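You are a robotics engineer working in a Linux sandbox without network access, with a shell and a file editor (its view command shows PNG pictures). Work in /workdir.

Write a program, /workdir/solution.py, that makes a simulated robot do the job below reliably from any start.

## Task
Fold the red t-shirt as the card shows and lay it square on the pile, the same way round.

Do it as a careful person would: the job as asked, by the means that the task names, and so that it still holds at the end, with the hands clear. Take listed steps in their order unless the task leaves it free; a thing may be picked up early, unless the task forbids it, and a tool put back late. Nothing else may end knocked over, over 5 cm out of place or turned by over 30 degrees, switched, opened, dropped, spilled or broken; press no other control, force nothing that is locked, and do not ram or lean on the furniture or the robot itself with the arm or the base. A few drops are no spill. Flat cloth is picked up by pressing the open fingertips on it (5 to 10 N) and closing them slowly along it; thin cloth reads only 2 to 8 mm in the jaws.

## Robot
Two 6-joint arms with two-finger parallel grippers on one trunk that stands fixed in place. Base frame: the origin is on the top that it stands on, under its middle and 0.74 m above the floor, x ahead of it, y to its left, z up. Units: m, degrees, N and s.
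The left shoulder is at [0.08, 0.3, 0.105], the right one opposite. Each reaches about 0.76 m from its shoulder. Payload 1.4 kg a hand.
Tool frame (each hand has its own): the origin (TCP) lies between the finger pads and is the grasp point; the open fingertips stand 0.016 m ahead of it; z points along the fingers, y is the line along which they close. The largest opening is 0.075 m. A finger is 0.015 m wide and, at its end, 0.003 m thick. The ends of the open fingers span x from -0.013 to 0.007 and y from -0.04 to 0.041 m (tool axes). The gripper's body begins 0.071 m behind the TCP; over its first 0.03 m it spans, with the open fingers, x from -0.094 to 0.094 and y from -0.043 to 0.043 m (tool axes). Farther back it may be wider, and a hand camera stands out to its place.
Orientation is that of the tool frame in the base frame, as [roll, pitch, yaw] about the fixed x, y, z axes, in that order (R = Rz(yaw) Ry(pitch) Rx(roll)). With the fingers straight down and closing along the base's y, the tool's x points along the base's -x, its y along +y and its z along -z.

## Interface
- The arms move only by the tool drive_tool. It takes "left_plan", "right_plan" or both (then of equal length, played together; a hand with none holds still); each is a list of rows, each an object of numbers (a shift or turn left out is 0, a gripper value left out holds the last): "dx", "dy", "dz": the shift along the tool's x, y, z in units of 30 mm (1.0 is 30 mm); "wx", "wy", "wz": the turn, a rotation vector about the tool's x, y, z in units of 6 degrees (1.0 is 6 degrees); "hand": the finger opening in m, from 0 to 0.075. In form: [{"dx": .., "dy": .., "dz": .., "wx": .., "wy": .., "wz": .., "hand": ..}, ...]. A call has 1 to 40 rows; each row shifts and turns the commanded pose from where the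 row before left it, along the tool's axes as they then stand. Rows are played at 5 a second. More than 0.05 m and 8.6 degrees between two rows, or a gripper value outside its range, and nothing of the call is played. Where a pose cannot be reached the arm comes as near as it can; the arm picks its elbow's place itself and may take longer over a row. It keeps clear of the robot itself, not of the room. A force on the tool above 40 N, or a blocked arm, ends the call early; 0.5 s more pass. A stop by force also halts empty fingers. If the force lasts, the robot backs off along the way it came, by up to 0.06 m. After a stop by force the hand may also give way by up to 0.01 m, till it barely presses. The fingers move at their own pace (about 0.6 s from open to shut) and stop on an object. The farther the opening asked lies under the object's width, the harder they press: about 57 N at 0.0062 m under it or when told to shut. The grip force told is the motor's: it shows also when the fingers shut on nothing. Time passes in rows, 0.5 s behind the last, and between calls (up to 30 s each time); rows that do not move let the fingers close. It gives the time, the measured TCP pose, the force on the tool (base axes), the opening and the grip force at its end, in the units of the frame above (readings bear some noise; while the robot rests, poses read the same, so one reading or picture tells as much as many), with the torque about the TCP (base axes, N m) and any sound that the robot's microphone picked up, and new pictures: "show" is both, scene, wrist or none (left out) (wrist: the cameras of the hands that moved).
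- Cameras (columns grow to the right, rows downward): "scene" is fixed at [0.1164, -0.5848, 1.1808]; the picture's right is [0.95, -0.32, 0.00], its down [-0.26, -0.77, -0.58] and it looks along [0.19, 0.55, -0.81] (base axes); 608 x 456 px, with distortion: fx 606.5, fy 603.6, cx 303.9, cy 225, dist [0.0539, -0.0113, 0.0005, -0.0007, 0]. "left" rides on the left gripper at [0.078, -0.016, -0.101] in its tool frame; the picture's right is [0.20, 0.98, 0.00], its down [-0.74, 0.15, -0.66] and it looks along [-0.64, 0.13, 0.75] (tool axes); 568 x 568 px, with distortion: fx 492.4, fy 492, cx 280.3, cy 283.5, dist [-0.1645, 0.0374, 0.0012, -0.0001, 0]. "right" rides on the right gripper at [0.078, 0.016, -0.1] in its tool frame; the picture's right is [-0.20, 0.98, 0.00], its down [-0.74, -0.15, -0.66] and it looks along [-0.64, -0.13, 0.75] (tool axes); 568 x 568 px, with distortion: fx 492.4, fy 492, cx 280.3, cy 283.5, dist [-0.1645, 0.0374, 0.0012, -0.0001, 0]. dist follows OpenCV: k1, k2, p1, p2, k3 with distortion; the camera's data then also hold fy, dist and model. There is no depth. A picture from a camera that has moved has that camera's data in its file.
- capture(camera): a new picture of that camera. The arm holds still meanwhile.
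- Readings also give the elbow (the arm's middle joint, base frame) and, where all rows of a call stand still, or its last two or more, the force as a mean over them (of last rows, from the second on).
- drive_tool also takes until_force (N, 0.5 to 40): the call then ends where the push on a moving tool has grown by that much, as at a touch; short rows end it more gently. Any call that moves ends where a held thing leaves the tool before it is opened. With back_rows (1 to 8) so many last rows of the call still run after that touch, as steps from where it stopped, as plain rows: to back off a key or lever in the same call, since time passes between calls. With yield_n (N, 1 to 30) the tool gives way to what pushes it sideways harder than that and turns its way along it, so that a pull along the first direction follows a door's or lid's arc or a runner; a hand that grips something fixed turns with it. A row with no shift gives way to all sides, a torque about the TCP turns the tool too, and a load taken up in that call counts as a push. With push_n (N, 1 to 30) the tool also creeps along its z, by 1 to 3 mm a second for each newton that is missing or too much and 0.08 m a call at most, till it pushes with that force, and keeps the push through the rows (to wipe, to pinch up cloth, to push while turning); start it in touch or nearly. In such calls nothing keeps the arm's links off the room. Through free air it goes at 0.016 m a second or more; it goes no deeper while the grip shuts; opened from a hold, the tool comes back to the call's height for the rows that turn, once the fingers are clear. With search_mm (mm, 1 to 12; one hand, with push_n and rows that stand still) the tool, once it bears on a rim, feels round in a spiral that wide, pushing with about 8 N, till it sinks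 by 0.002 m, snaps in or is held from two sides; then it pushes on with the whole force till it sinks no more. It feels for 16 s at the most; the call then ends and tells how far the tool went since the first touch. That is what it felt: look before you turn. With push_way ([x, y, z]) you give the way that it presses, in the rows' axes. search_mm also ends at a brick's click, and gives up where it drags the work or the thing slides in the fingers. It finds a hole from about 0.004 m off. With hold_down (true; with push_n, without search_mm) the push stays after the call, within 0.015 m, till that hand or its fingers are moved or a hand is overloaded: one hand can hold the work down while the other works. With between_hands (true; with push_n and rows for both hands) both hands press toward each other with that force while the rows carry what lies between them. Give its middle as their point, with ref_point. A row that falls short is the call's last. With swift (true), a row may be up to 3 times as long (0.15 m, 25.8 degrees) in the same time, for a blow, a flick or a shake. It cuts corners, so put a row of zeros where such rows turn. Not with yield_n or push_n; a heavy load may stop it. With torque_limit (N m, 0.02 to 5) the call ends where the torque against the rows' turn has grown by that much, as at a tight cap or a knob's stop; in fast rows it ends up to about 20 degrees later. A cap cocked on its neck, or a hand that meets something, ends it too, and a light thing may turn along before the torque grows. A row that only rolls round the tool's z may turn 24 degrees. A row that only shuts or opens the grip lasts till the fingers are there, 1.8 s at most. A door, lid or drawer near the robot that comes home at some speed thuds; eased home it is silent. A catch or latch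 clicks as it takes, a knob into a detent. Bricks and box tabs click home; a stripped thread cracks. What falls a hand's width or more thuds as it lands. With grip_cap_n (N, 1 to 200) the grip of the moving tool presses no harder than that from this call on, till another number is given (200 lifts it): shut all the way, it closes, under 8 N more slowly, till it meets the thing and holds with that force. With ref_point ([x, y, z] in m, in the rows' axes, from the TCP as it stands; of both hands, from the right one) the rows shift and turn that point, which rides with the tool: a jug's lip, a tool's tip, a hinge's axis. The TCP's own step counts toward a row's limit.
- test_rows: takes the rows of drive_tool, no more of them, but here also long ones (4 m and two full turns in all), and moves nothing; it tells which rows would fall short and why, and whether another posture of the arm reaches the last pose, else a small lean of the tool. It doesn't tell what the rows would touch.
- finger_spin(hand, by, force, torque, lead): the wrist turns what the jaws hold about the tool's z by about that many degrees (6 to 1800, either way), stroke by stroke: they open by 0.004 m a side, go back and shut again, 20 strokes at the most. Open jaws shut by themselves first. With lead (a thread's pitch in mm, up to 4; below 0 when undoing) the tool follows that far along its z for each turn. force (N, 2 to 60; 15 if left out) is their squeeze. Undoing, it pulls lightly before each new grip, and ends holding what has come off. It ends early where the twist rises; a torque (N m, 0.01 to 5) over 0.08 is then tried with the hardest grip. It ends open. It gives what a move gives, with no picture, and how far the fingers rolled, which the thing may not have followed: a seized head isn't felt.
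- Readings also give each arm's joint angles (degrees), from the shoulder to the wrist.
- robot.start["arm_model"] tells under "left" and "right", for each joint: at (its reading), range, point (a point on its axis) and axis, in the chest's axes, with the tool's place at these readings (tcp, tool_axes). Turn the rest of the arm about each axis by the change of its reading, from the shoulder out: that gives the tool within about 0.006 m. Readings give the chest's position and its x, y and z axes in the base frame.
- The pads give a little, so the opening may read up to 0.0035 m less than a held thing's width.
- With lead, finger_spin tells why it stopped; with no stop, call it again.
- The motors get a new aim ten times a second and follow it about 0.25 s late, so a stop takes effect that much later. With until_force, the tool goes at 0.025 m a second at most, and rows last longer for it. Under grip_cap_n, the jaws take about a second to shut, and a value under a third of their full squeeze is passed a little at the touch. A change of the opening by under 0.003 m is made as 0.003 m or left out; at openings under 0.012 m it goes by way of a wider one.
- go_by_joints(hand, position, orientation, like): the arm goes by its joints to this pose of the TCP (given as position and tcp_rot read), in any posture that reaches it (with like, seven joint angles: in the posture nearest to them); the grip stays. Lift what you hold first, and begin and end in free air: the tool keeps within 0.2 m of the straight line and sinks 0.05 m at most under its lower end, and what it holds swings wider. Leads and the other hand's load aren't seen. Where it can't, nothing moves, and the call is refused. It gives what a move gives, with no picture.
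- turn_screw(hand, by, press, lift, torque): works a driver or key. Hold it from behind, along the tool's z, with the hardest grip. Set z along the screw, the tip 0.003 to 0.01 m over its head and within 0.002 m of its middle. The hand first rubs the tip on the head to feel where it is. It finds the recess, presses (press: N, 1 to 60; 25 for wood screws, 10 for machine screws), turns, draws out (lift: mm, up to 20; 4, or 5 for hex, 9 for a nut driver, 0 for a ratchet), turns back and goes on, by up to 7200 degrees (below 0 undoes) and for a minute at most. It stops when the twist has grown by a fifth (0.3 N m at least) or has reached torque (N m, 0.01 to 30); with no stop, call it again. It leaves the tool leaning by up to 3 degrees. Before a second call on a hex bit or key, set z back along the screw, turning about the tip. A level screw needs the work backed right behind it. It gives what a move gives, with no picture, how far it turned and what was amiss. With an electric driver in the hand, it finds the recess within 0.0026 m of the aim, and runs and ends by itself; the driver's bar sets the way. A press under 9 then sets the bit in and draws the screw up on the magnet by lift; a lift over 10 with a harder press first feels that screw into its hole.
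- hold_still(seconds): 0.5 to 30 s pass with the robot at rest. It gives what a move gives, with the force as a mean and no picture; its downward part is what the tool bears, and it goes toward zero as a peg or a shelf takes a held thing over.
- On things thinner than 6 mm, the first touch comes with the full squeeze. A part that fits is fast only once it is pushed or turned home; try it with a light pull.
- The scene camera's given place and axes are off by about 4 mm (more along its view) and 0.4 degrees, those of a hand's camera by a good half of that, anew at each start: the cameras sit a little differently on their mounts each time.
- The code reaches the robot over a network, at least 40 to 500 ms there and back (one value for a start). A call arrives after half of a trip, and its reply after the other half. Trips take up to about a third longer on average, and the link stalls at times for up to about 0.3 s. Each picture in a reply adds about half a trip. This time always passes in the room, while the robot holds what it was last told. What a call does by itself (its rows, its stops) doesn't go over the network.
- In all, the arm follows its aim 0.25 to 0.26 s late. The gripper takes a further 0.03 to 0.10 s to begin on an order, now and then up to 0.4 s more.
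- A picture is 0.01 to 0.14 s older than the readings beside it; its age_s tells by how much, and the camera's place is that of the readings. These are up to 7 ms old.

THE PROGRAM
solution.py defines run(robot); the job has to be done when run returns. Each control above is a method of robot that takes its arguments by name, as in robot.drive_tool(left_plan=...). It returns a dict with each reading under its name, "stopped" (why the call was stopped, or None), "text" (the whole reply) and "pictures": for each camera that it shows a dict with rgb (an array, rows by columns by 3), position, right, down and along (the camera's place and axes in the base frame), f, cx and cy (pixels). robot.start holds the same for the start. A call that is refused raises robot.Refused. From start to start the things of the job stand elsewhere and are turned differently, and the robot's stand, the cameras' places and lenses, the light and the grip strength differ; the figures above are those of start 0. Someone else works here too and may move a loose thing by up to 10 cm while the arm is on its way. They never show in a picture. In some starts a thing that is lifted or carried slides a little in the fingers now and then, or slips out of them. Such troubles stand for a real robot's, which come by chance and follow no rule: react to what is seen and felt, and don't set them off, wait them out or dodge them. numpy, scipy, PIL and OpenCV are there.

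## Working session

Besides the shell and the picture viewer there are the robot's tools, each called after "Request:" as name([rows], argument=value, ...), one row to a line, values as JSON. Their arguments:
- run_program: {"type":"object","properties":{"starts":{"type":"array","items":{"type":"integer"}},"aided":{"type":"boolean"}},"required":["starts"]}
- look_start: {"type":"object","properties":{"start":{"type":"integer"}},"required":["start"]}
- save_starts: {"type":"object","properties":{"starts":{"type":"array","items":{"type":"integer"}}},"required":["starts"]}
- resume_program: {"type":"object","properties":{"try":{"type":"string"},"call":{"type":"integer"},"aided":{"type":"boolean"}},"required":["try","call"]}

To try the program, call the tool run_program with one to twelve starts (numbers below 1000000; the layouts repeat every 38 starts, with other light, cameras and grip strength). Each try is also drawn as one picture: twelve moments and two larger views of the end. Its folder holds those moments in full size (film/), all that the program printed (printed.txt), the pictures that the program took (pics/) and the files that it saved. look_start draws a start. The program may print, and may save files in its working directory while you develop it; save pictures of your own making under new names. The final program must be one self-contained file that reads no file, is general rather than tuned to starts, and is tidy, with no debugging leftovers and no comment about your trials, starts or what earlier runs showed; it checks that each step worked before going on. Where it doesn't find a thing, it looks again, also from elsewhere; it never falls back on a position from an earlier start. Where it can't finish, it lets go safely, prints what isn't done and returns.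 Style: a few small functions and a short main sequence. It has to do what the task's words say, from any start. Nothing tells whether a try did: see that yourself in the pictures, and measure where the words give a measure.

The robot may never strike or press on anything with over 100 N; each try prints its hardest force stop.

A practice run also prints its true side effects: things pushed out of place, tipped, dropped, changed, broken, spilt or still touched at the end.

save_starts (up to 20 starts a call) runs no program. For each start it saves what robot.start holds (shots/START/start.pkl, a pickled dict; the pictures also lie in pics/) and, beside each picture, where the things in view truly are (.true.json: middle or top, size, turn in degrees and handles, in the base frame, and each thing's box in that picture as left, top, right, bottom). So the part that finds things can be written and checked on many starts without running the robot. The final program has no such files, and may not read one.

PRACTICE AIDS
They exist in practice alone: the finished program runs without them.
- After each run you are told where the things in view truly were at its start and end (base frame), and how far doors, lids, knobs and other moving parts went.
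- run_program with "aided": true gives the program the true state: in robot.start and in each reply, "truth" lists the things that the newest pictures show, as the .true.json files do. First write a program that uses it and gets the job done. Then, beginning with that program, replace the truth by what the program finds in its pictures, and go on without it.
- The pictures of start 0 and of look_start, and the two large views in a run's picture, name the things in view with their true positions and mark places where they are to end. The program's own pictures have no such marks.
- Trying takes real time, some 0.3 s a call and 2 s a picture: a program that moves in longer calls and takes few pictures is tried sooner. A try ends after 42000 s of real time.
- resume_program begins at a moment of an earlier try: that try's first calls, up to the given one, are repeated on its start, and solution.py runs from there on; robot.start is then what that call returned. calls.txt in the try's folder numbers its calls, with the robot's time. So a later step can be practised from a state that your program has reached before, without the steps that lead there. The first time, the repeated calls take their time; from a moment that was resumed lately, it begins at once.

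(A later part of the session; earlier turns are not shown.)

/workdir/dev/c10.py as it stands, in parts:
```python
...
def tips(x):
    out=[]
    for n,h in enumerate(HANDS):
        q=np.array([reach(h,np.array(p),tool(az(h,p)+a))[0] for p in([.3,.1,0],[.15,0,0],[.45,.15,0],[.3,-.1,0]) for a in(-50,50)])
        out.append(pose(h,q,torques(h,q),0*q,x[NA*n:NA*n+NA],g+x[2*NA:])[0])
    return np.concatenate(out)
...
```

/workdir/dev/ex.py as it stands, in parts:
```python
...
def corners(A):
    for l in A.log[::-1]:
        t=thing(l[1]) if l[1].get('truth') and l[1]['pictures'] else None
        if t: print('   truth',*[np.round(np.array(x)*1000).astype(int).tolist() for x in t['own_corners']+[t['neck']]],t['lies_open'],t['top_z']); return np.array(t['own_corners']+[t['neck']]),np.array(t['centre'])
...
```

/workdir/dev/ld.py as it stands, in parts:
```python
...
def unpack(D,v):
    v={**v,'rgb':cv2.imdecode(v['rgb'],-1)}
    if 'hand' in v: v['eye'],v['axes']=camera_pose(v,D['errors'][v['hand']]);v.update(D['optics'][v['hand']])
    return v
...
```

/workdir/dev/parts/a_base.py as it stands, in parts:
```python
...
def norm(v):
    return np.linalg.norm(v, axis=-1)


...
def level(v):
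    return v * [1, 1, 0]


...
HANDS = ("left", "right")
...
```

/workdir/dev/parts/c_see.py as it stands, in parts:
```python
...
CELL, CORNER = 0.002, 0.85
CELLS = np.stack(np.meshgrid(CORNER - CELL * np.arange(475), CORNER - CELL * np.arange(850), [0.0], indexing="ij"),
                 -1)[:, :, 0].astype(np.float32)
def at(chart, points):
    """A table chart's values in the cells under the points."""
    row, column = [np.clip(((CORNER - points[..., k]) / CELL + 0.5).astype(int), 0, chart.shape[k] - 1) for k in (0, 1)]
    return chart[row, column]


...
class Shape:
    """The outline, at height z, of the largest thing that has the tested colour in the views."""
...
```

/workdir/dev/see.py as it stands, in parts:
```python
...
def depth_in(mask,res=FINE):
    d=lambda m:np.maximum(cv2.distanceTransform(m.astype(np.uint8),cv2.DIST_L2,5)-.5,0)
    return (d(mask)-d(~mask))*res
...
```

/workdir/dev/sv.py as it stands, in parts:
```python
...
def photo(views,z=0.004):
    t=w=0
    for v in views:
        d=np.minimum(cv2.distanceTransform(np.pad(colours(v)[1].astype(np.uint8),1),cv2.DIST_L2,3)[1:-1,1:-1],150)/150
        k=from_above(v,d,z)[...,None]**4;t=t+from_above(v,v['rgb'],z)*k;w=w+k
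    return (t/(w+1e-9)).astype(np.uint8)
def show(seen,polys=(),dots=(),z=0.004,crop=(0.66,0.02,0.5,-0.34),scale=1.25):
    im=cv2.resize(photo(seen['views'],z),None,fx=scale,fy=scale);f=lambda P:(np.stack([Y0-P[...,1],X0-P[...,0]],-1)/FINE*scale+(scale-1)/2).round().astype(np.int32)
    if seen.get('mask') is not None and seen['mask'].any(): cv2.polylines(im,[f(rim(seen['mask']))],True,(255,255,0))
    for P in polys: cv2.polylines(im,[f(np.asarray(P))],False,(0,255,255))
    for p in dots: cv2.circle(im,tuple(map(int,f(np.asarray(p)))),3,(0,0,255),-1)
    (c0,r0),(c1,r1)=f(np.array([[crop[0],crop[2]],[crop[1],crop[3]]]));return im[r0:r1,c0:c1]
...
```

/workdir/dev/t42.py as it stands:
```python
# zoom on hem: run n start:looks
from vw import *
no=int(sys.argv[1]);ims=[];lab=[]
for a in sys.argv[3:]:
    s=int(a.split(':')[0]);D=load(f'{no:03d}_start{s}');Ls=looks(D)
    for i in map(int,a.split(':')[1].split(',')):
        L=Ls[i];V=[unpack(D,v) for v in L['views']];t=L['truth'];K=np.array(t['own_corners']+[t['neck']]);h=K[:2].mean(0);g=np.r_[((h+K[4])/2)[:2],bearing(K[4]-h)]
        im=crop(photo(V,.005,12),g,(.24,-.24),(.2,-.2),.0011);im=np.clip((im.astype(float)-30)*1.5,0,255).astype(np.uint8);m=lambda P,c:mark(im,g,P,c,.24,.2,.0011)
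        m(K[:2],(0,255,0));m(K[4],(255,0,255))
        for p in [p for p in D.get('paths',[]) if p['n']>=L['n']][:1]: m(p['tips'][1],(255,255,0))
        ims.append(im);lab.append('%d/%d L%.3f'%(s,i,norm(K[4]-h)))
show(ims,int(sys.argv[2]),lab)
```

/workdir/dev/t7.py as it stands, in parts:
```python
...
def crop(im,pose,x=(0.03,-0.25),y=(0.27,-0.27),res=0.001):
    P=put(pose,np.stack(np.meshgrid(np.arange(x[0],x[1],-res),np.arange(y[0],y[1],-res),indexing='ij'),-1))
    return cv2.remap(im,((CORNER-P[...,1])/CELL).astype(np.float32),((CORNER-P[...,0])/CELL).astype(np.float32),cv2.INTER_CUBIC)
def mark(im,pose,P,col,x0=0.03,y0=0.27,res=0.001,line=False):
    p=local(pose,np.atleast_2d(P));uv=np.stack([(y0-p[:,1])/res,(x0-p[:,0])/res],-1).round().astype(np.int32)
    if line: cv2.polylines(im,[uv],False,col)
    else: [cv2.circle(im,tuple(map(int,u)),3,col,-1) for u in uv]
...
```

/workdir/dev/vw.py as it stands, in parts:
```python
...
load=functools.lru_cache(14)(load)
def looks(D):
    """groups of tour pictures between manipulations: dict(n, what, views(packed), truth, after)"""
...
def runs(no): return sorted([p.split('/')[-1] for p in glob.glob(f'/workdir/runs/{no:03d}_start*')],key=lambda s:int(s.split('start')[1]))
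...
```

View /workdir/tmp/t.png

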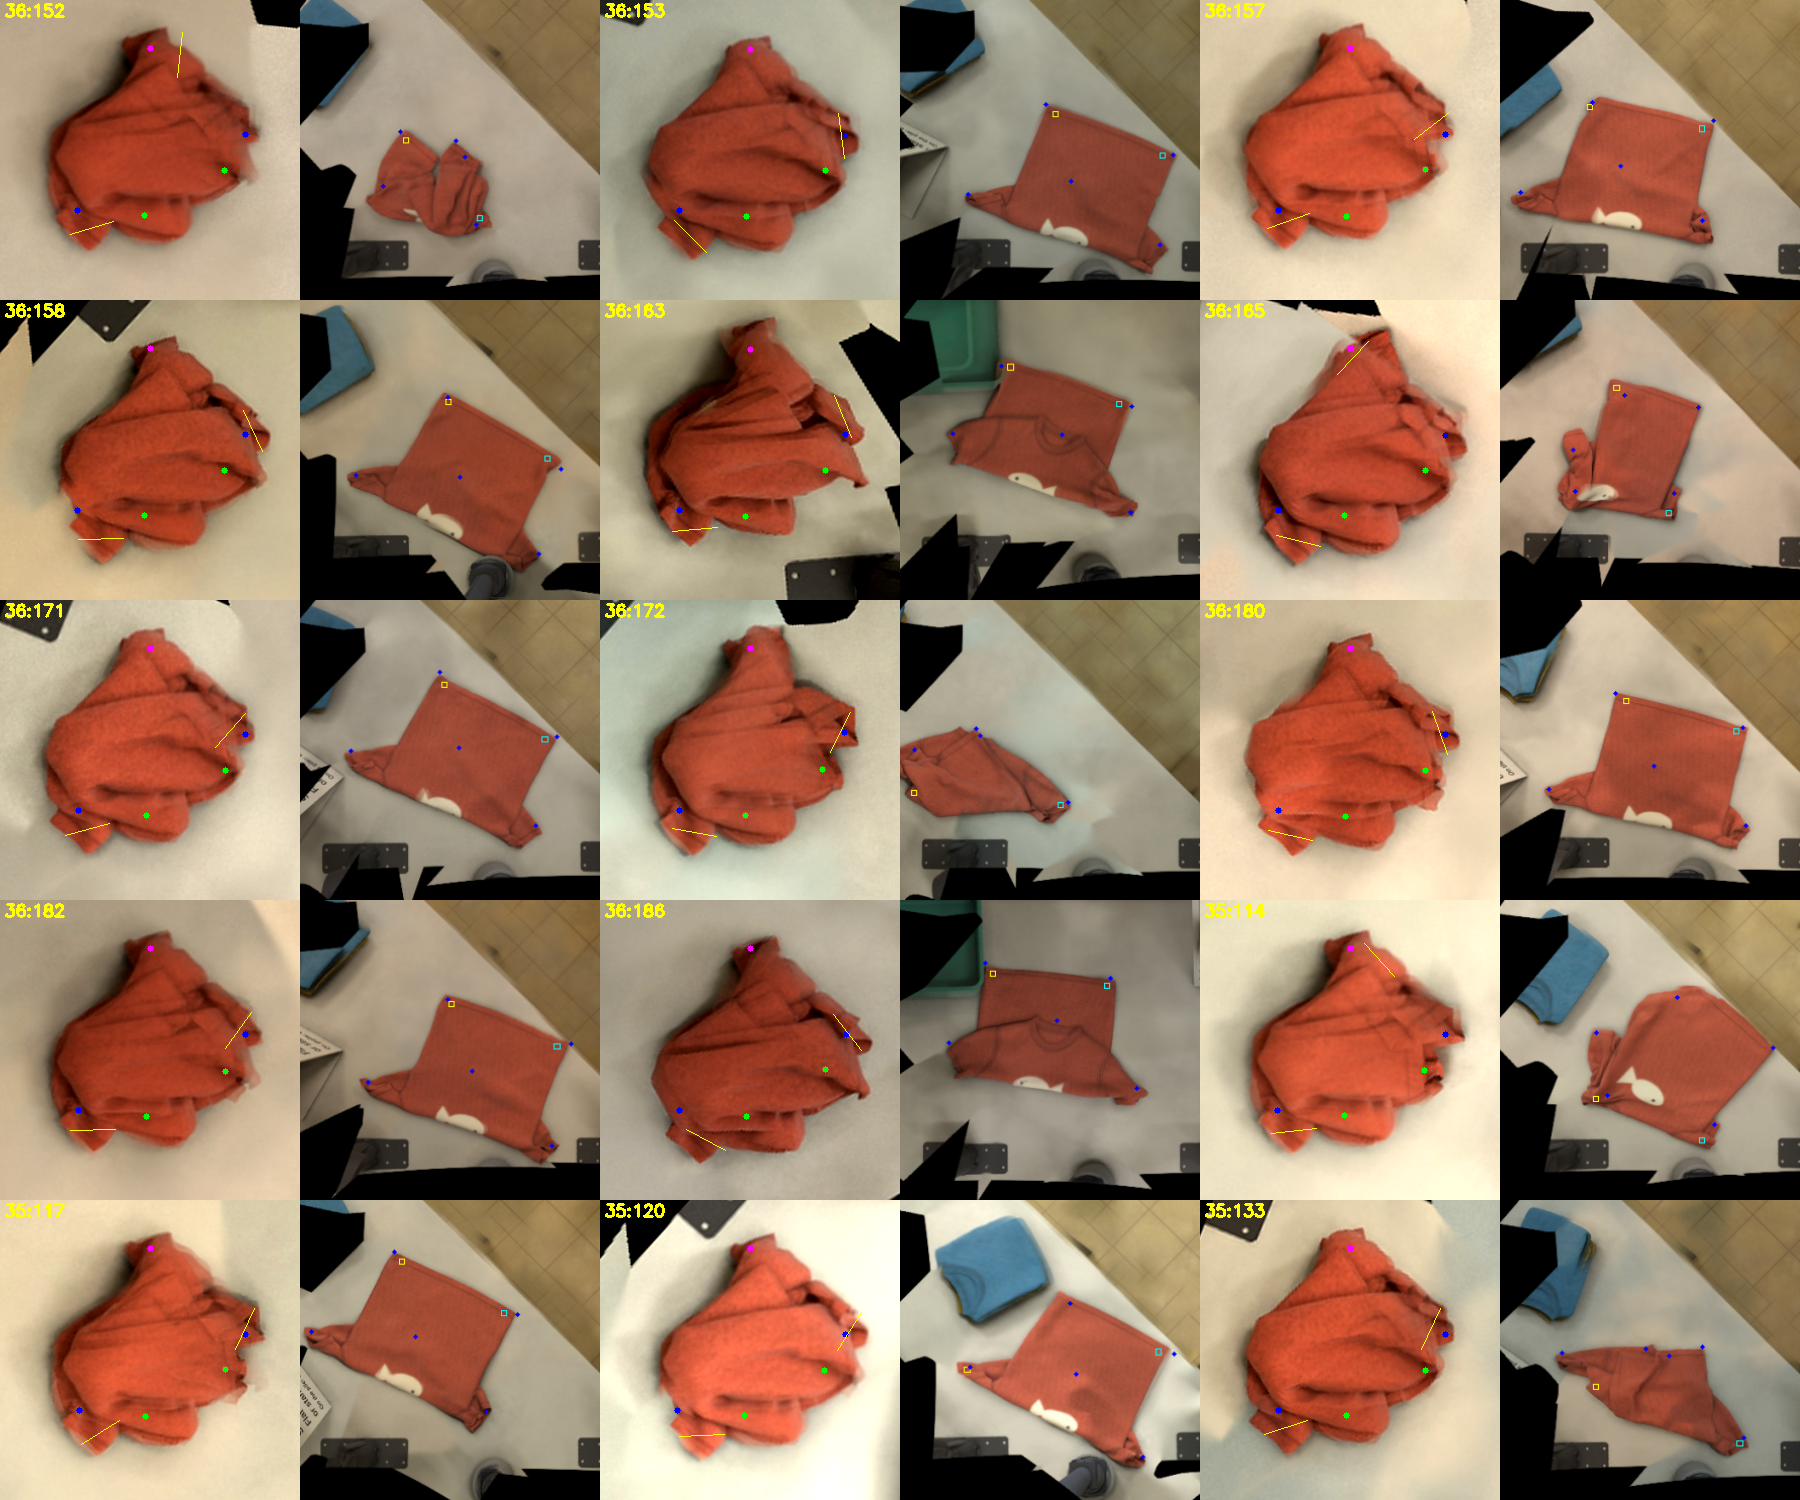

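```bash
cd /workdir/dev; cat > t51.py <<'E'
# cache of the shapes seen before each corner lay, with truth
from vw import *
import pickle
out=[]
for no in (35,36):
  for r in runs(no):
    D=load(r);Ls=looks(D);log=D['log']
    I=[i for i,l in enumerate(log) if l['names'][:3]==['pinch','hang_and_lay','lay_by_corners']]
    ns=[[L for L in Ls if L['n']<log[i]['n']][-1] for i in I] or [[L for L in Ls if len(L['views'])>=6][0]]
    for k,L in enumerate(ns):
        V=[unpack(D,v) for v in L['views']][-8:]
        try: s=Shape(V,is_red,.004,doubt=.1)
        except Failed: continue
        held=[l for l in log if l['n']<L['n'] and l['names'][0]=='carry']
        t=L['truth'];out.append(dict(run=r,k=k,mask=np.packbits(s.mask),rim=s.rim,K=np.array(t['own_corners']+[t['neck']]),held=np.array([held[-1]['tips'][h][0] for h in HANDS]) if held else None,after=L['after'],photo=cv2.imencode('.jpg',photo(V,.004))[1]))
    load.cache_clear()
pickle.dump(out,open('/workdir/tmp/corners.pkl','wb'));print(len(out))
E
python t51.py; cat > t52.py <<'E'
from vw import *
import pickle
C=pickle.load(open('/workdir/tmp/corners.pkl','rb'))
def shape(c):
    s=Shape.__new__(Shape);s.mask=np.unpackbits(c['mask'])[:475*850].reshape(475,850)>0;s.rim=c['rim'];s.depth=depth_in(s.mask);s.centre=CELLS[s.mask].mean(0,dtype=float);s.holes=s.mask&False;return s
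def name(c,p): d=norm(level(c['K']-p));return 'hhccn'[d.argmin()]+str(d.argmin()%2) if d.min()<.05 else '--'
if __name__=='__main__':
  for c in C:
    if c['k']: continue
    s=shape(c);P,O=s.tips();d=at(depth_in(s.depth>.05),P)
    print(c['run'][9:],'A%.3f'%(s.mask.sum()*CELL**2),' '.join('%s:%d/%d'%(name(c,p),-x*1e3,norm(p-s.centre)*1e3) for p,x in sorted(zip(P,d),key=lambda a:a[1])))
E
python t52.py
```

```text
67
114 A0.028 n0:87/111 n0:79/108 c0:77/109 c1:72/113 h1:61/92 h0:61/90
117 A0.027 n0:98/124 n0:90/112 c0:74/109 c1:71/111 --:61/89 h1:60/94
120 A0.028 n0:79/111 --:73/115 c0:70/110 --:70/104 h1:58/95
121 A0.029 n0:74/110 c1:72/118 h0:65/92 h1:61/106 c0:57/110
125 A0.030 n0:98/124 n0:97/116 --:77/123 c1:71/115 --:69/97 c0:58/111
127 A0.028 n0:90/118 c0:73/109 --:73/114 --:60/90 h1:60/95
130 A0.027 n0:99/124 n0:95/114 c0:74/108 c1:69/110 h0:63/90 h1:60/91
133 A0.029 n0:72/107 c0:72/109 c1:72/115 h1:61/94 h0:57/93
134 A0.027 n0:100/125 n0:92/115 c0:80/107 c1:72/111 h1:65/93 h0:58/89
142 A0.028 n0:94/123 c0:75/110 c1:74/112 h1:61/94 --:60/95 h0:57/90
148 A0.028 n0:101/126 n0:98/115 --:84/116 c0:76/108 --:71/114 --:64/92
151 A0.028 n0:99/124 c0:77/110 c1:71/113 h1:60/94 h0:58/90
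152 A0.028 n0:86/111 n0:77/108 c0:74/107 c1:72/112 h0:61/91 h1:60/91
153 A0.029 n0:91/124 c1:74/115 c0:72/111 --:60/78 h0:57/91 --:54/90
156 A0.028 n0:97/124 c0:77/110 c1:75/115 h1:62/94 h0:60/91
157 A0.028 n0:89/123 c0:69/108 c1:67/111 h1:62/96 h0:60/90
158 A0.029 n0:90/121 n0:80/111 c0:74/110 --:73/117 --:71/101 --:62/91 h1:60/94
163 A0.030 n0:97/125 h1:77/121 c1:73/116 --:69/96 c0:60/109
165 A0.028 n0:89/120 n0:80/112 c0:75/111 --:71/115 h1:61/96 --:59/92
171 A0.029 n0:84/121 c1:72/115 c0:71/109 h1:61/94 h0:58/92
172 A0.027 n0:96/125 n0:89/115 c0:75/105 c1:71/112 h1:65/95 h0:61/89
180 A0.028 n0:95/124 c0:75/111 c1:72/113 h1:61/94 h0:60/92 --:58/93
182 A0.028 n0:94/124 c1:71/114 c0:70/108 h1:60/93 h0:59/90
186 A0.028 n0:102/127 n0:96/115 --:71/114 --:68/115 --:64/92 c0:62/108
```

```bash
cd /workdir/dev; cat > t53.py <<'E'
from t52 import *
ims=[];lab=[]
for c in C:
    if not c['k']: continue
    s=shape(c);im=cv2.imdecode(c['photo'],1);g=np.r_[s.centre[:2],0];h=.3;res=.0026
    im=crop(im,g,(h,-h),(h,-h),res);m=lambda P,c,**k:mark(im,g,P,c,h,h,res,**k);K=c['K']
    m(K[:2],(0,255,0));m(K[2:4],(0,0,255));m(K[4],(255,0,255))
    if c['held'] is not None: m(c['held'],(255,255,255),line=True)
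    ims.append(im);lab.append('%s/%d %s'%(c['run'][9:],c['k'],c['after'][:4]))
show(ims,8,lab)
E
python t53.py
```

```text
(no output)
```

View /workdir/tmp/t.png

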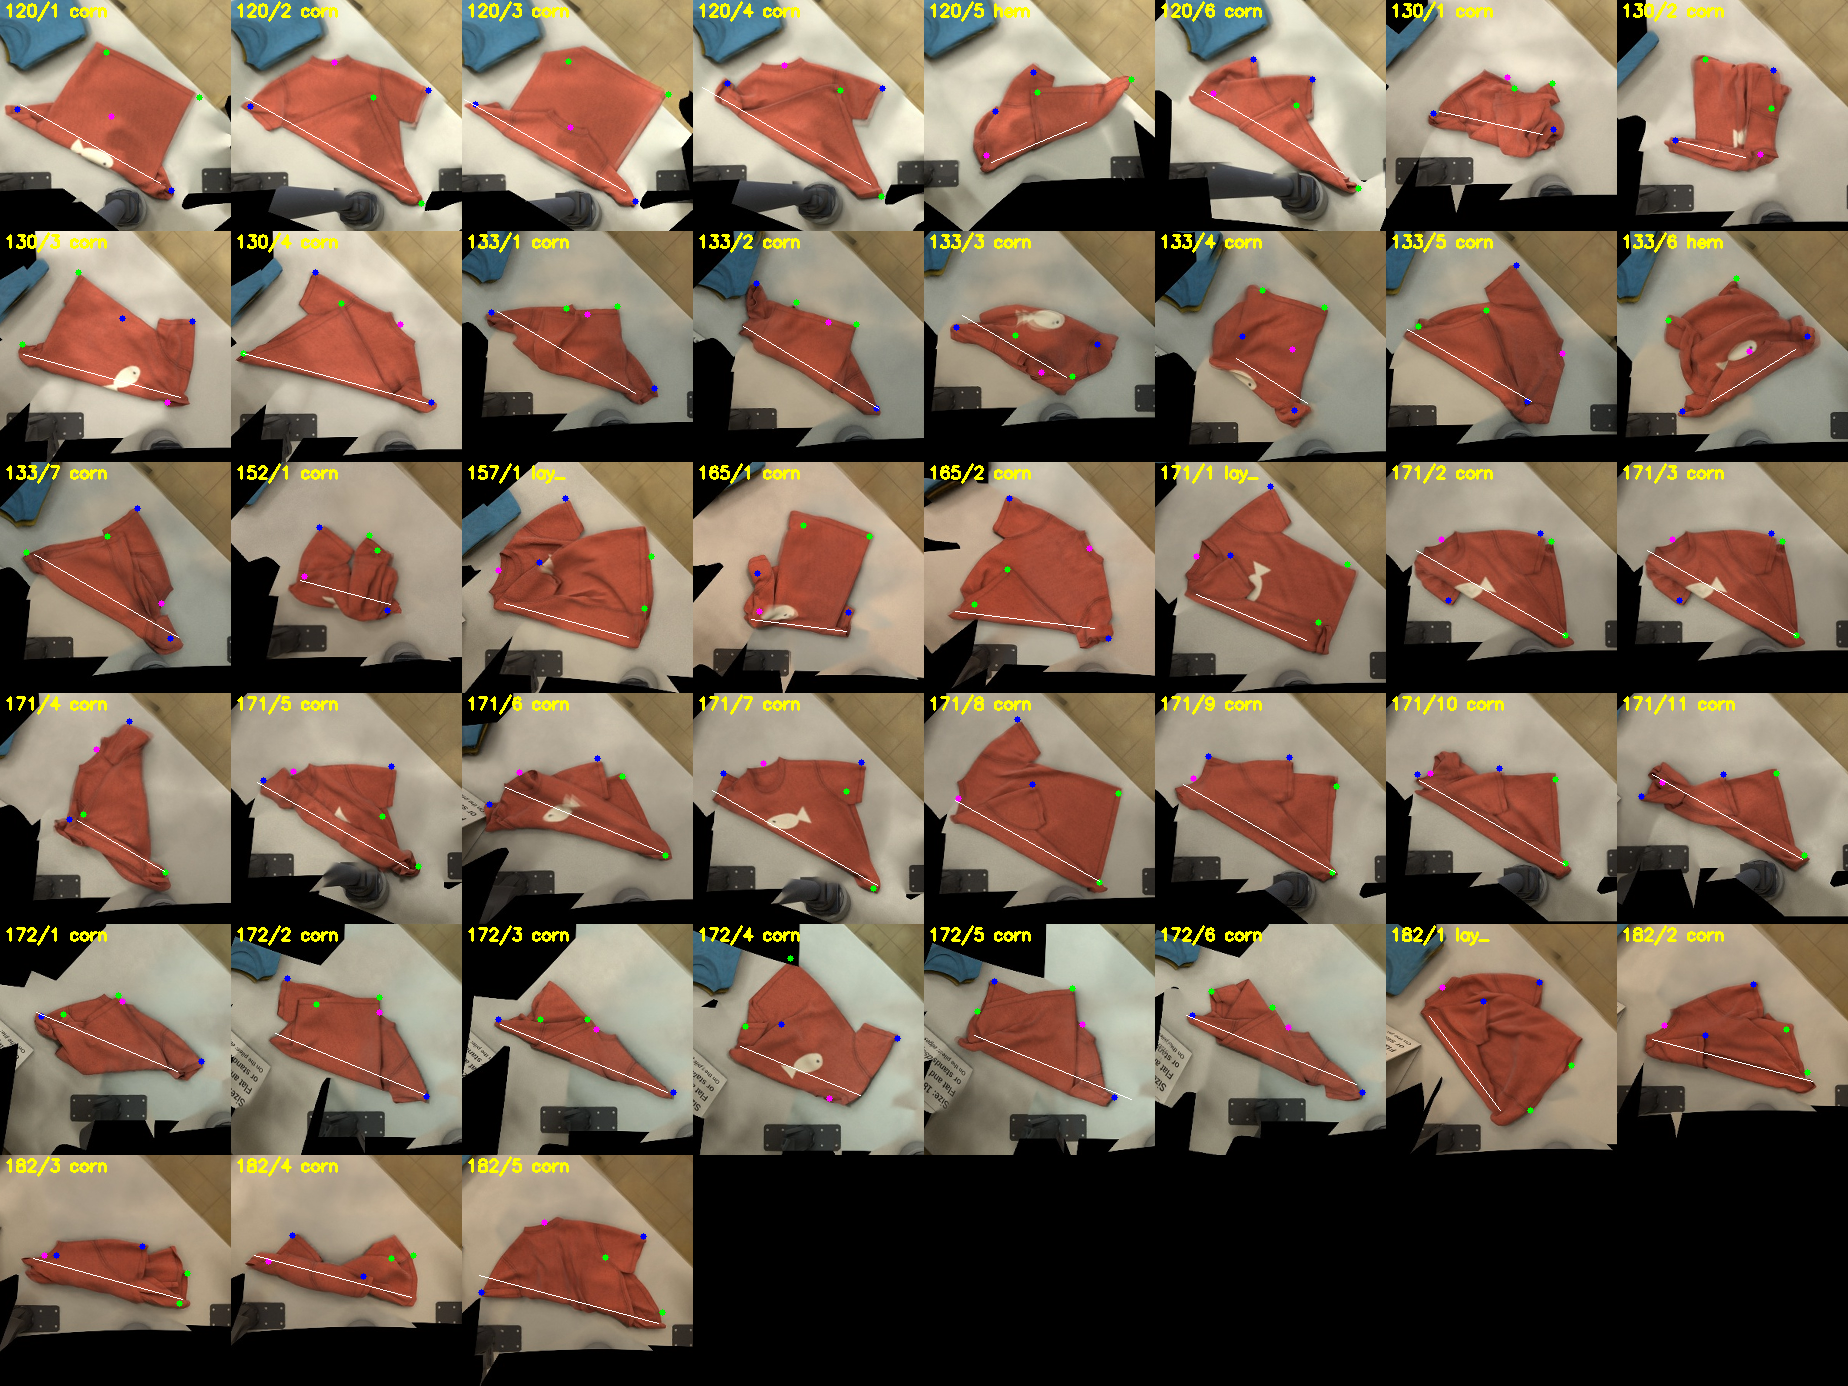

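```bash
cd /workdir/dev; cat t41.py; python t41.py 036; python t41.py 035; python t42.py 36 6 152:4,5,6 153:2,3,4 157:2,3,4 158:2,3,4 182:3,4,6 180:3,4,6
```

```text
import glob,re,sys
for no in sys.argv[1:]:
  for f in sorted(glob.glob(f'/workdir/runs/{no}_start*/notes.txt')):
    L=open(f).read().split('\n');out=[]
    for i,l in enumerate(L):
        if 'pinch<hang_and_lay<lay_over' in l and l.split()[1].startswith('pinch'):
            o=re.findall(r' o0\.0*(\d+)',l);t=[x for x in L[i:i+14] if x.startswith('    tighten')];m=[x for x in L[i:i+45] if 'fit<half_frame' in x];h=[x for x in L[i:i+48] if 'half_frame<' in x]
            z=re.findall(r' e\[[^]]*, (-?\d+)\] F\[[^]]*, (-?\d+)\]',L[i-1])
            out.append('z%s %s t%s m%s %s'%(' '.join('%s:%s'%k for k in z),'/'.join(o),t[0].split()[-1][1:] if t else '',m[0].split()[-1][1:4] if m else '','E' if h and 'even True' in h[0] else '-'))
    if out: print(f.split('/')[3].replace('_start',':'),' | '.join(out))
036:152 z2:12 4:14 32/38 t.35 m.26 E | z-1:8 3:15 26/32 t.356 m.27 E
036:153 z4:14 4:15 36/29 t.364 m.24 E | z1:12 2:12 36/34 t.37 m.28 E
036:157 z4:14 5:14 31/37 t.346 m.68 - | z2:14 5:14 27/34 t.26 m.64 -
036:158 z3:10 1:11 33/36 t.371 m.32 E | z1:10 -1:10 30/30 t.37 m.26 E
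036:163 z5:13 3:12 34/31 t.359 m.37 E
036:165 z2:12 2:14 47/36 t.353 m -
036:171 z4:10 3:12 27/36 t.32 m.56 -
036:180 z0:8 4:15 32/29 t.324 m.46 E | z0:9 4:15 31/34 t.33 m.43 - | z0:10 5:16 34/41 t.328 m.31 E | z-2:11 3:17 31/40 t.353 m.25 E
036:182 z2:12 5:17 46/32 t.315 m.39 E | z3:12 4:14 28/32 t.316 m.79 - | z2:11 4:11 46/38 t.244 m.03 -
036:186 z5:13 7:19 30/38 t.347 m.35 E
035:114 z1:12 6:18 21/38 t.305 m.63 -
035:117 z3:14 3:16 25/37 t.348 m.25 E | z1:13 3:15 30/30 t.36 m.17 E
035:127 z1:12 3:12 32/30 t.352 m.22 E | z-1:10 2:13 32/40 t.354 m.14 E
035:130 z4:14 4:12 32/38 t.325 m.40 -
035:134 z1:11 2:12 30/43 t.334 m.31 - | z1:12 2:13 25/32 t.344 m.32 - | z2:11 4:13 30/37 t.341 m.28 E | z1:12 2:11 30/45 t.356 m.35 - | z1:13 2:10 32/27 t.356 m.28 E | z1:12 2:10 32/43 t.352 m -
035:148 z4:8 7:18 31/31 t.366 m.25 E
035:151 z-2:9 4:14 32/40 t.353 m.20 E | z-1:8 3:13 28/34 t.353 m.22 - | z-1:10 3:12 28/28 t.348 m.19 E | z0:8 3:13 28/34 t.352 m.32 - | z-1:10 3:16 32/30 t.345 m.29 E | z-1:11 3:13 30/34 t.353 m -
```

View /workdir/tmp/t.png

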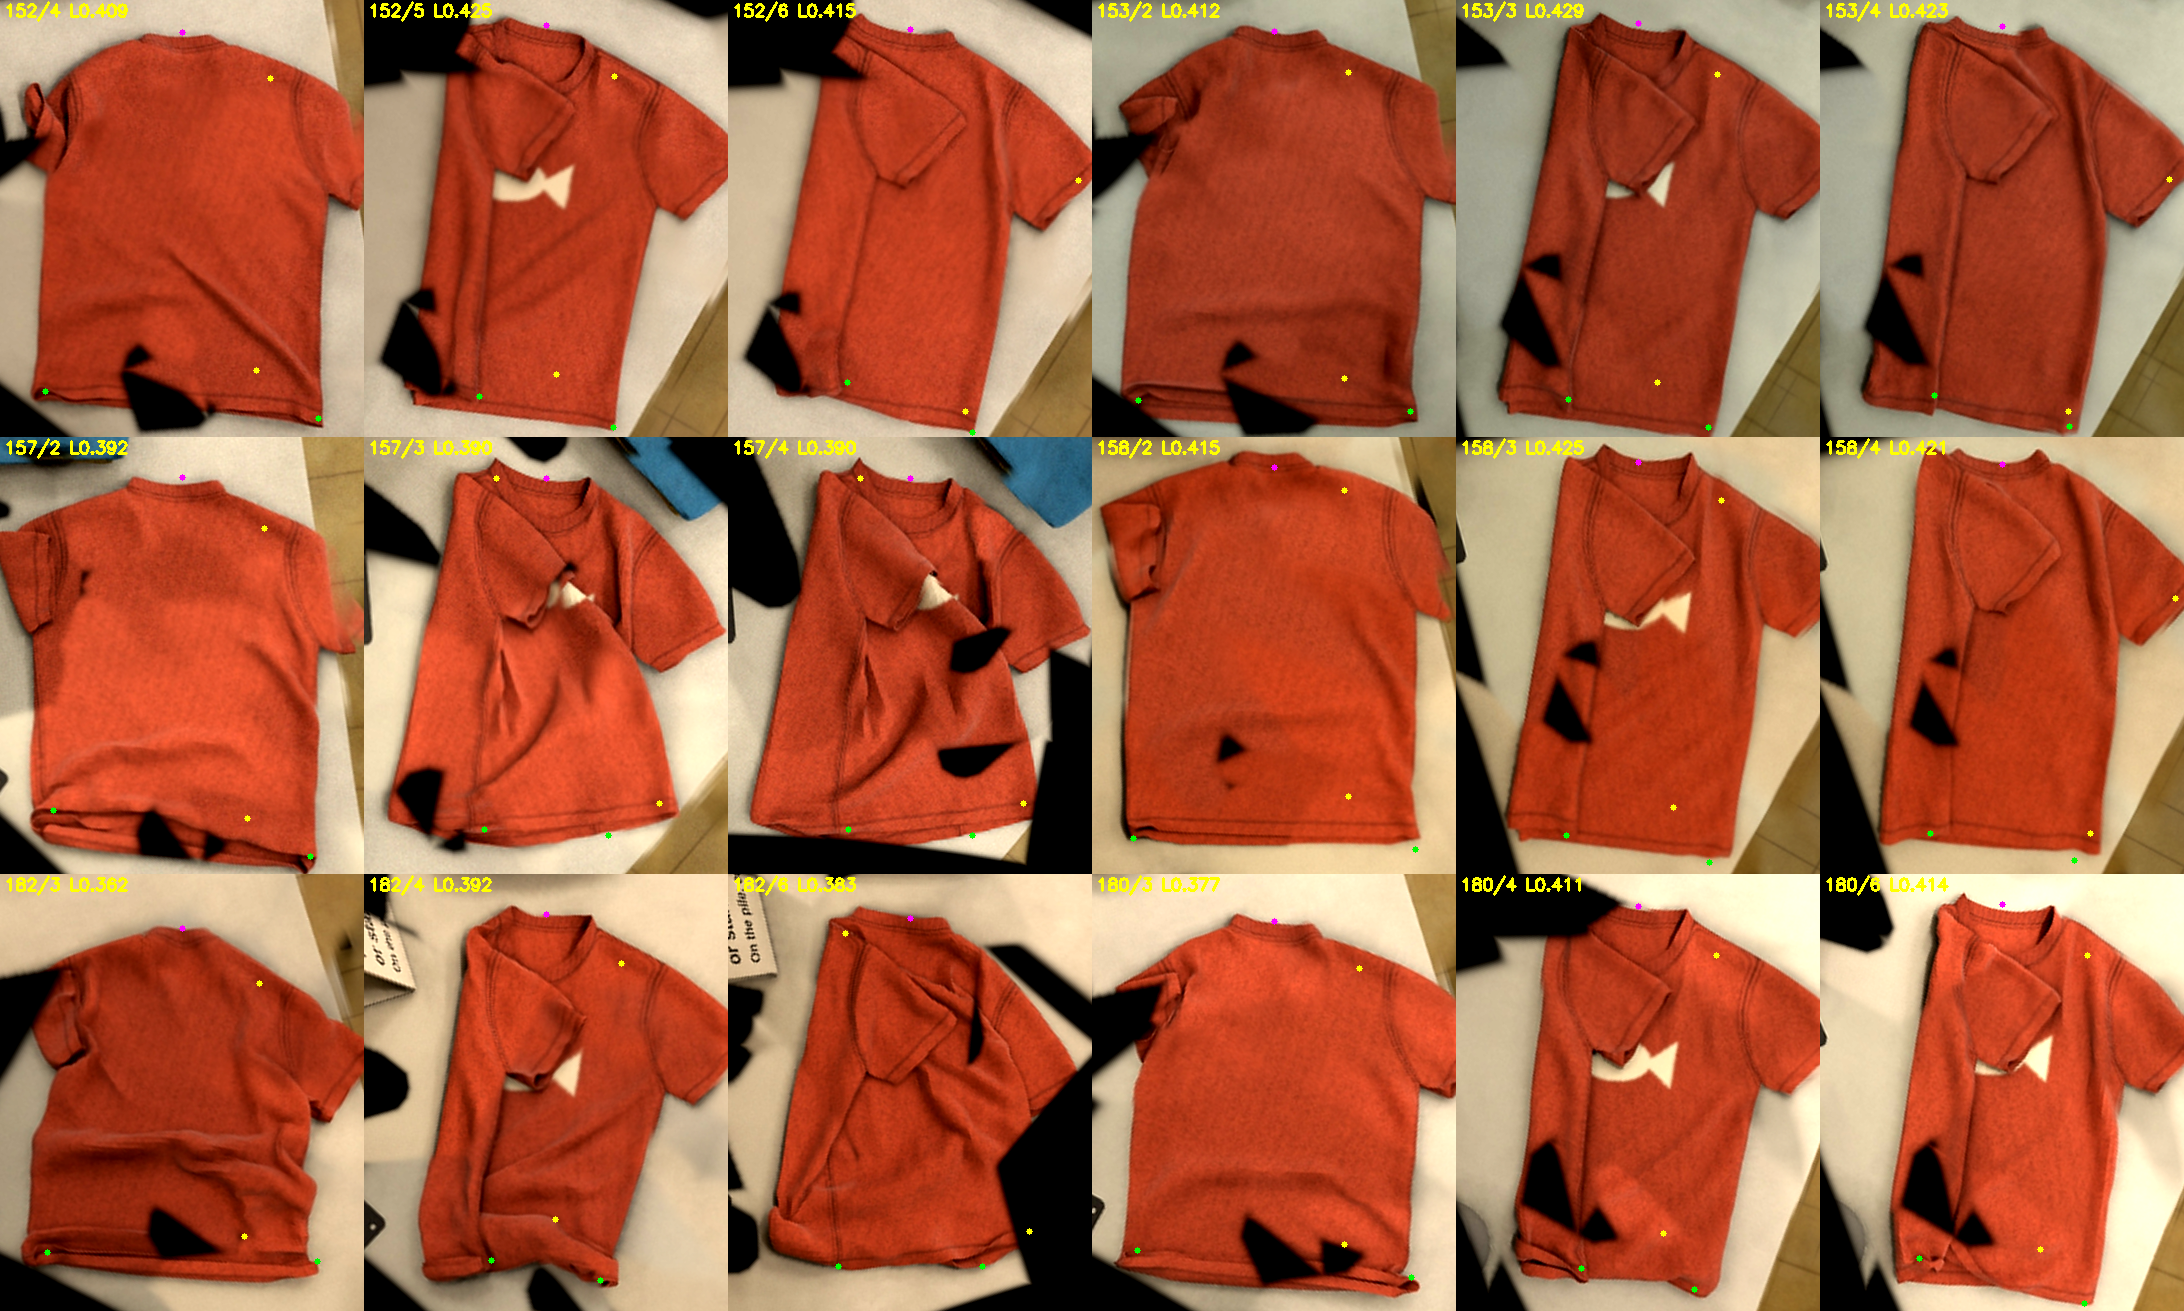

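```bash
cd /workdir/dev; cat t47.py t48.py t44.py t33.py; python t47.py 36 163 186; cp ../tmp/t.png ../tmp/t1.png; grep -h 'packet_frame' ../runs/036_start{152,153,158,180,186}/notes.txt | cut -c1-130
```

```text
# pile history
from vw import *
no=int(sys.argv[1])
for s in map(int,sys.argv[2:]):
    D=load(f'{no:03d}_start{s}');log=D['log'];print('==',s)
    def at_(n):
        o={}
        for l in log:
            if l['n']>=n:
                for t in l['truth'] or []:
                    for c in ('blue','yellow'):
                        if c in t.get('name',''): o.setdefault(c,np.r_[t['centre'][:2],t['yaw']])
                if len(o)==2: return o
    for p in D['paths']:
        l=[l for l in log if l['n']==p['n']+1]
        if not l or 'bring' not in l[0]['names'] or p['tips'][1,0,2]<.005: continue
        e=next((l['n'] for l in log if l['n']>p['n']+2 and l['names'][0]=='park'),None);o=e and at_(e);a=at_(p['n']+1)
        if o: print(' #%d'%p['n'],p['hands'][0][0],'tow ' if p['tips'][1,0,2]>.03 else 'push',(p['tips'][1,0,:2]*1e3).round().astype(int),(p['tips'][-3,0,:2]*1e3).round().astype(int),'blue',(o['blue']*[1e3,1e3,1]).round().astype(int),'y-b',((o['yellow']-o['blue'])*[1e3,1e3,1]).round().astype(int))
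from vw import *
no=int(sys.argv[1]);ims=[];lab=[]
for a in sys.argv[2:]:
    s=int(a.split(':')[0]);D=load(f'{no:03d}_start{s}')
    for n in map(int,a.split(':')[1].split(',')):
        V=[unpack(D,v) for l in D['log'] if n-7<=l['n']<=n+1 for c,v in l['pics'].items() if c in HANDS];P=[p for p in D['paths'] if p['n']==n][0]
        ims.append(paint(photo(V,.01,2),[P['tips'][1:-2,0]],P['tips'][1],crop=(.5,-.1,.0,-.75),scale=1.2,masks=[D['room']['free']]));lab.append('%d #%d'%(s,n))
show(ims,4,lab)
# packet, on pile first, final
from vw import *
no=int(sys.argv[1]);ims=[];lab=[]
for s in map(int,sys.argv[2:]):
    D=load(f'{no:03d}_start{s}');Ls=looks(D);on=[i for i,L in enumerate(Ls) if L['truth'] and L['truth']['centre'][2]>.04];k=[i for i,L in enumerate(Ls) if L['after']=='hem'][-1]
    for i in [k]+([on[0]-1,on[0],on[-1]] if on else [len(Ls)-1]*3):
        ims.append(near(D,Ls[i],.16,res=.0009));lab.append('%d/%d %s'%(s,i,Ls[i]['after']))
    l=[l for l in D['log'] if 'scene' in l['pics']][-1];ims.append(scene(D,l,ims[-1].shape[0],np.array(Ls[-1]['truth']['centre']),.17));lab.append('')
show(ims,5,lab)
from vw import *
ims=[]
for s in map(int,sys.argv[2:]):
    D=load('%03d_start%d'%(int(sys.argv[1]),s));V=tours(D,'calibrate');P=D['paths'][-1];R=D['room']
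    ims.append(paint(photo(V,0,2),[P['tips'][1:-2,i] for i in range(len(P['hands']))],P['tips'][-3],crop=(.8,-.1,.75,-.6),scale=.9,masks=[R['free'],R['fixed']>0]))
    ims.append(scene(D,[l for l in D['log'] if 'scene' in l['pics']][-1],405,half=.5))
show(ims,2)
== 163
 #211 r tow  [ 207 -490] [266 -50] blue [ 214 -426 -121] y-b [ -8 -64   2]
 #243 r tow  [ 231 -362] [264 -50] blue [ 213 -427 -120] y-b [ -7 -65   1]
 #275 r tow  [ 230 -364] [264 -50] blue [ 212 -429 -120] y-b [ -7 -65   2]
 #307 r tow  [ 230 -367] [264 -50] blue [ 211 -431 -119] y-b [ -6 -64   1]
 #339 r tow  [ 227 -370] [265 -50] blue [ 210 -433 -119] y-b [ -5 -64   2]
 #389 r tow  [ 227 -374] [265 -50] blue [ 209 -435 -118] y-b [ -5 -64   1]
 #443 r tow  [ 225 -376] [265 -50] blue [ 208 -437 -118] y-b [ -4 -64   2]
 #497 r tow  [ 224 -378] [265 -50] blue [ 207 -439 -117] y-b [ -3 -64   1]
 #551 r tow  [ 224 -380] [265 -50] blue [ 206 -441 -117] y-b [ -3 -64   1]
== 186
 #186 r tow  [ 177 -451] [317 -91] blue [ 304 -156  -52] y-b [11 -4 -3]
 #252 r push [420 -75] [ 323 -179] blue [ 236 -235  -55] y-b [ 5 -4  0]
 #270 r push [ 163 -136] [ 218 -267] blue [ 303 -337  -66] y-b [ 6 -4  0]
 #288 r push [ 437 -284] [ 308 -344] blue [ 230 -403  -59] y-b [3 3 1]
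 #306 r push [ 355 -334] [ 242 -419] blue [ 223 -436  -73] y-b [5 8 2]
 #322 r push [ 360 -404] [ 258 -435] blue [ 212 -458  -82] y-b [10 17  3]
 #339 r push [ 349 -458] [ 272 -467] blue [ 197 -478  -93] y-b [13 11  4]
 #357 r push [ 191 -366] [ 184 -409] blue [ 173 -523 -105] y-b [12  1  4]
 #373 r push [ 303 -577] [ 265 -563] blue [ 155 -521 -102] y-b [11  2  3]
 #385 r push [  -6 -501] [  31 -510] blue [ 163 -524 -103] y-b [11  2  4]
    fit<packet_frame [0.295, 0.175, 71.716] 0.24
    fit<packet_frame [0.294, 0.171, 70.516] 0.128
    packet_frame<find_packet [0.294, 0.171, 70.516] [0.209, 0.177] out 0.007
    fit<packet_frame [0.265, -0.009, 22.78] 0.235
    fit<packet_frame [0.263, -0.009, 22.18] 0.127
    packet_frame<find_packet [0.263, -0.009, 22.18] [0.21, 0.177] out 0.007
    fit<packet_frame [0.265, -0.009, 22.18] 0.234
    fit<packet_frame [0.263, -0.009, 22.46] 0.128
    packet_frame<find_packet [0.264, -0.009, 22.46] [0.21, 0.176] out 0.007
    fit<packet_frame [0.436, 0.184, 140.065] 0.237
    fit<packet_frame [0.435, 0.184, 139.145] 0.225
    packet_frame<find_packet [0.435, 0.185, 139.145] [0.225, 0.181] out 0.013
    fit<packet_frame [0.434, 0.184, 138.545] 0.217
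    fit<packet_frame [0.434, 0.184, 137.945] 0.203
    packet_frame<find_packet [0.434, 0.185, 137.945] [0.224, 0.181] out 0.008
    fit<packet_frame [0.505, 0.266, 136.759] 0.255
    fit<packet_frame [0.505, 0.265, 135.239] 0.22
    packet_frame<find_packet [0.505, 0.264, 135.239] [0.225, 0.175] out 0.008
    fit<packet_frame [0.457, 0.324, 140.671] 0.21
    fit<packet_frame [0.456, 0.323, 139.751] 0.192
    packet_frame<find_packet [0.456, 0.323, 139.751] [0.219, 0.176] out 0.007
    fit<packet_frame [0.278, 0.142, 66.596] 0.138
    fit<packet_frame [0.277, 0.142, 66.596] 0.131
    packet_frame<find_packet [0.278, 0.142, 66.596] [0.218, 0.181] out 0.008
    fit<packet_frame [0.259, -0.075, -51.3] 0.136
    fit<packet_frame [0.259, -0.076, -51.3] 0.138
    packet_frame<find_packet [0.26, -0.075, -51.3] [0.222, 0.18] out 0.011
    fit<packet_frame [0.261, -0.077, -50.38] 0.113
    fit<packet_frame [0.261, -0.077, -50.38] 0.102
    packet_frame<find_packet [0.261, -0.078, -50.38] [0.22, 0.179] out 0.011
    fit<packet_frame [0.409, 0.101, 118.034] 0.2
    fit<packet_frame [0.408, 0.102, 118.034] 0.147
    packet_frame<find_packet [0.408, 0.103, 118.034] [0.23, 0.18] out 0.008
    fit<packet_frame [0.408, 0.102, 119.234] 0.229
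    fit<packet_frame [0.407, 0.104, 118.634] 0.168
    packet_frame<find_packet [0.407, 0.104, 118.634] [0.231, 0.182] out 0.005
    fit<packet_frame [0.507, 0.168, 110.429] 0.181
    fit<packet_frame [0.506, 0.168, 110.469] 0.178
    packet_frame<find_packet [0.506, 0.168, 110.469] [0.223, 0.179] out 0.005
    fit<packet_frame [0.487, 0.279, 111.629] 0.212
    fit<packet_frame [0.487, 0.278, 111.349] 0.171
    packet_frame<find_packet [0.486, 0.278, 111.349] [0.216, 0.179] out 0.007
    fit<packet_frame [0.569, 0.302, 113.429] 0.235
    fit<packet_frame [0.569, 0.302, 113.109] 0.204
    packet_frame<find_packet [0.568, 0.302, 113.109] [0.216, 0.178] out 0.005
    fit<packet_frame [0.28, 0.145, 77.025] 0.159
    fit<packet_frame [0.279, 0.144, 76.745] 0.099
    packet_frame<find_packet [0.279, 0.144, 76.745] [0.216, 0.176] out 0.007
    fit<packet_frame [0.254, -0.08, -52.5] 0.317
    fit<packet_frame [0.256, -0.076, -51.58] 0.108
    packet_frame<find_packet [0.256, -0.076, -51.58] [0.213, 0.169] out 0.011
    fit<packet_frame [0.255, -0.08, -50.98] 0.293
    fit<packet_frame [0.256, -0.077, -51.3] 0.1
    packet_frame<find_packet [0.256, -0.077, -51.3] [0.214, 0.17] out 0.01
    fit<packet_frame [0.39, 0.129, 114.151] 0.346
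    fit<packet_frame [0.393, 0.128, 116.271] 0.272
    packet_frame<find_packet [0.392, 0.129, 116.271] [0.233, 0.172] out 0.013
    fit<packet_frame [0.392, 0.13, 114.751] 0.375
    fit<packet_frame [0.393, 0.128, 116.551] 0.277
    packet_frame<find_packet [0.392, 0.129, 116.551] [0.236, 0.172] out 0.011
    fit<packet_frame [0.507, 0.195, 108.456] 0.401
    fit<packet_frame [0.509, 0.195, 110.856] 0.284
    packet_frame<find_packet [0.507, 0.196, 110.856] [0.237, 0.173] out 0.013
    fit<packet_frame [0.484, 0.243, 108.602] 0.326
    fit<packet_frame [0.487, 0.24, 111.322] 0.314
    packet_frame<find_packet [0.485, 0.242, 111.322] [0.231, 0.172] out 0.013
    fit<packet_frame [0.289, 0.142, 56.622] 0.139
    fit<packet_frame [0.289, 0.142, 57.222] 0.121
    packet_frame<find_packet [0.289, 0.143, 57.222] [0.224, 0.177] out 0.008
    fit<packet_frame [0.283, 0.008, -17.42] 0.149
    fit<packet_frame [0.282, 0.008, -17.1] 0.117
    packet_frame<find_packet [0.283, 0.008, -17.1] [0.228, 0.179] out 0.01
    fit<packet_frame [0.283, 0.008, -17.38] 0.151
    fit<packet_frame [0.283, 0.008, -16.78] 0.125
    packet_frame<find_packet [0.283, 0.008, -16.78] [0.227, 0.179] out 0.009
    fit<packet_frame [0.397, 0.199, 161.349] 0.376
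    fit<packet_frame [0.401, 0.197, 160.709] 0.227
    packet_frame<find_packet [0.4, 0.197, 160.709] [0.241, 0.173] out 0.005
    fit<packet_frame [0.289, 0.122, 89.395] 0.337
    fit<packet_frame [0.293, 0.12, 89.395] 0.231
    packet_frame<find_packet [0.293, 0.121, 89.395] [0.214, 0.192] out 0.016
    fit<packet_frame [0.189, 0.087, 128.94] 0.307
    fit<packet_frame [0.191, 0.089, 128.34] 0.229
    packet_frame<find_packet [0.191, 0.089, 128.34] [0.219, 0.193] out 0.013
    fit<packet_frame [0.188, 0.086, 128.06] 0.311
    fit<packet_frame [0.191, 0.089, 128.34] 0.229
    packet_frame<find_packet [0.191, 0.089, 128.34] [0.219, 0.193] out 0.013
    fit<packet_frame [0.297, -0.163, 37.947] 0.342
    fit<packet_frame [0.301, -0.168, 37.947] 0.258
    packet_frame<find_packet [0.302, -0.165, 37.947] [0.223, 0.196] out 0.008
    fit<packet_frame [0.298, -0.165, 39.467] 0.37
    fit<packet_frame [0.3, -0.168, 37.307] 0.287
    packet_frame<find_packet [0.301, -0.166, 37.307] [0.222, 0.198] out 0.008
    fit<packet_frame [0.233, -0.241, 33.643] 0.336
    fit<packet_frame [0.235, -0.245, 33.643] 0.247
    packet_frame<find_packet [0.235, -0.244, 33.643] [0.222, 0.198] out 0.008
    fit<packet_frame [0.3, -0.341, 23.123] 0.356
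    fit<packet_frame [0.3, -0.347, 24.323] 0.23
    packet_frame<find_packet [0.3, -0.346, 24.323] [0.228, 0.197] out 0.006
    fit<packet_frame [0.225, -0.41, 31.543] 0.369
    fit<packet_frame [0.229, -0.414, 31.823] 0.238
    packet_frame<find_packet [0.228, -0.413, 31.823] [0.226, 0.198] out 0.007
    fit<packet_frame [0.217, -0.445, 16.783] 0.352
    fit<packet_frame [0.217, -0.449, 16.743] 0.259
    packet_frame<find_packet [0.216, -0.447, 16.743] [0.227, 0.198] out 0.008
    fit<packet_frame [0.198, -0.471, 8.023] 0.34
    fit<packet_frame [0.2, -0.476, 6.223] 0.274
    packet_frame<find_packet [0.2, -0.474, 6.223] [0.227, 0.195] out 0.008
    fit<packet_frame [0.183, -0.497, -1.577] 0.409
    fit<packet_frame [0.184, -0.497, -3.377] 0.312
    packet_frame<find_packet [0.183, -0.495, -3.377] [0.227, 0.198] out 0.01
    fit<packet_frame [0.154, -0.536, -14.774] 0.378
    fit<packet_frame [0.157, -0.538, -15.054] 0.31
    packet_frame<find_packet [0.158, -0.538, -15.054] [0.229, 0.197] out 0.007
    fit<packet_frame [0.136, -0.534, -12.631] 0.427
    fit<packet_frame [0.139, -0.54, -14.151] 0.291
    packet_frame<find_packet [0.139, -0.537, -14.151] [0.23, 0.199] out 0.008
```

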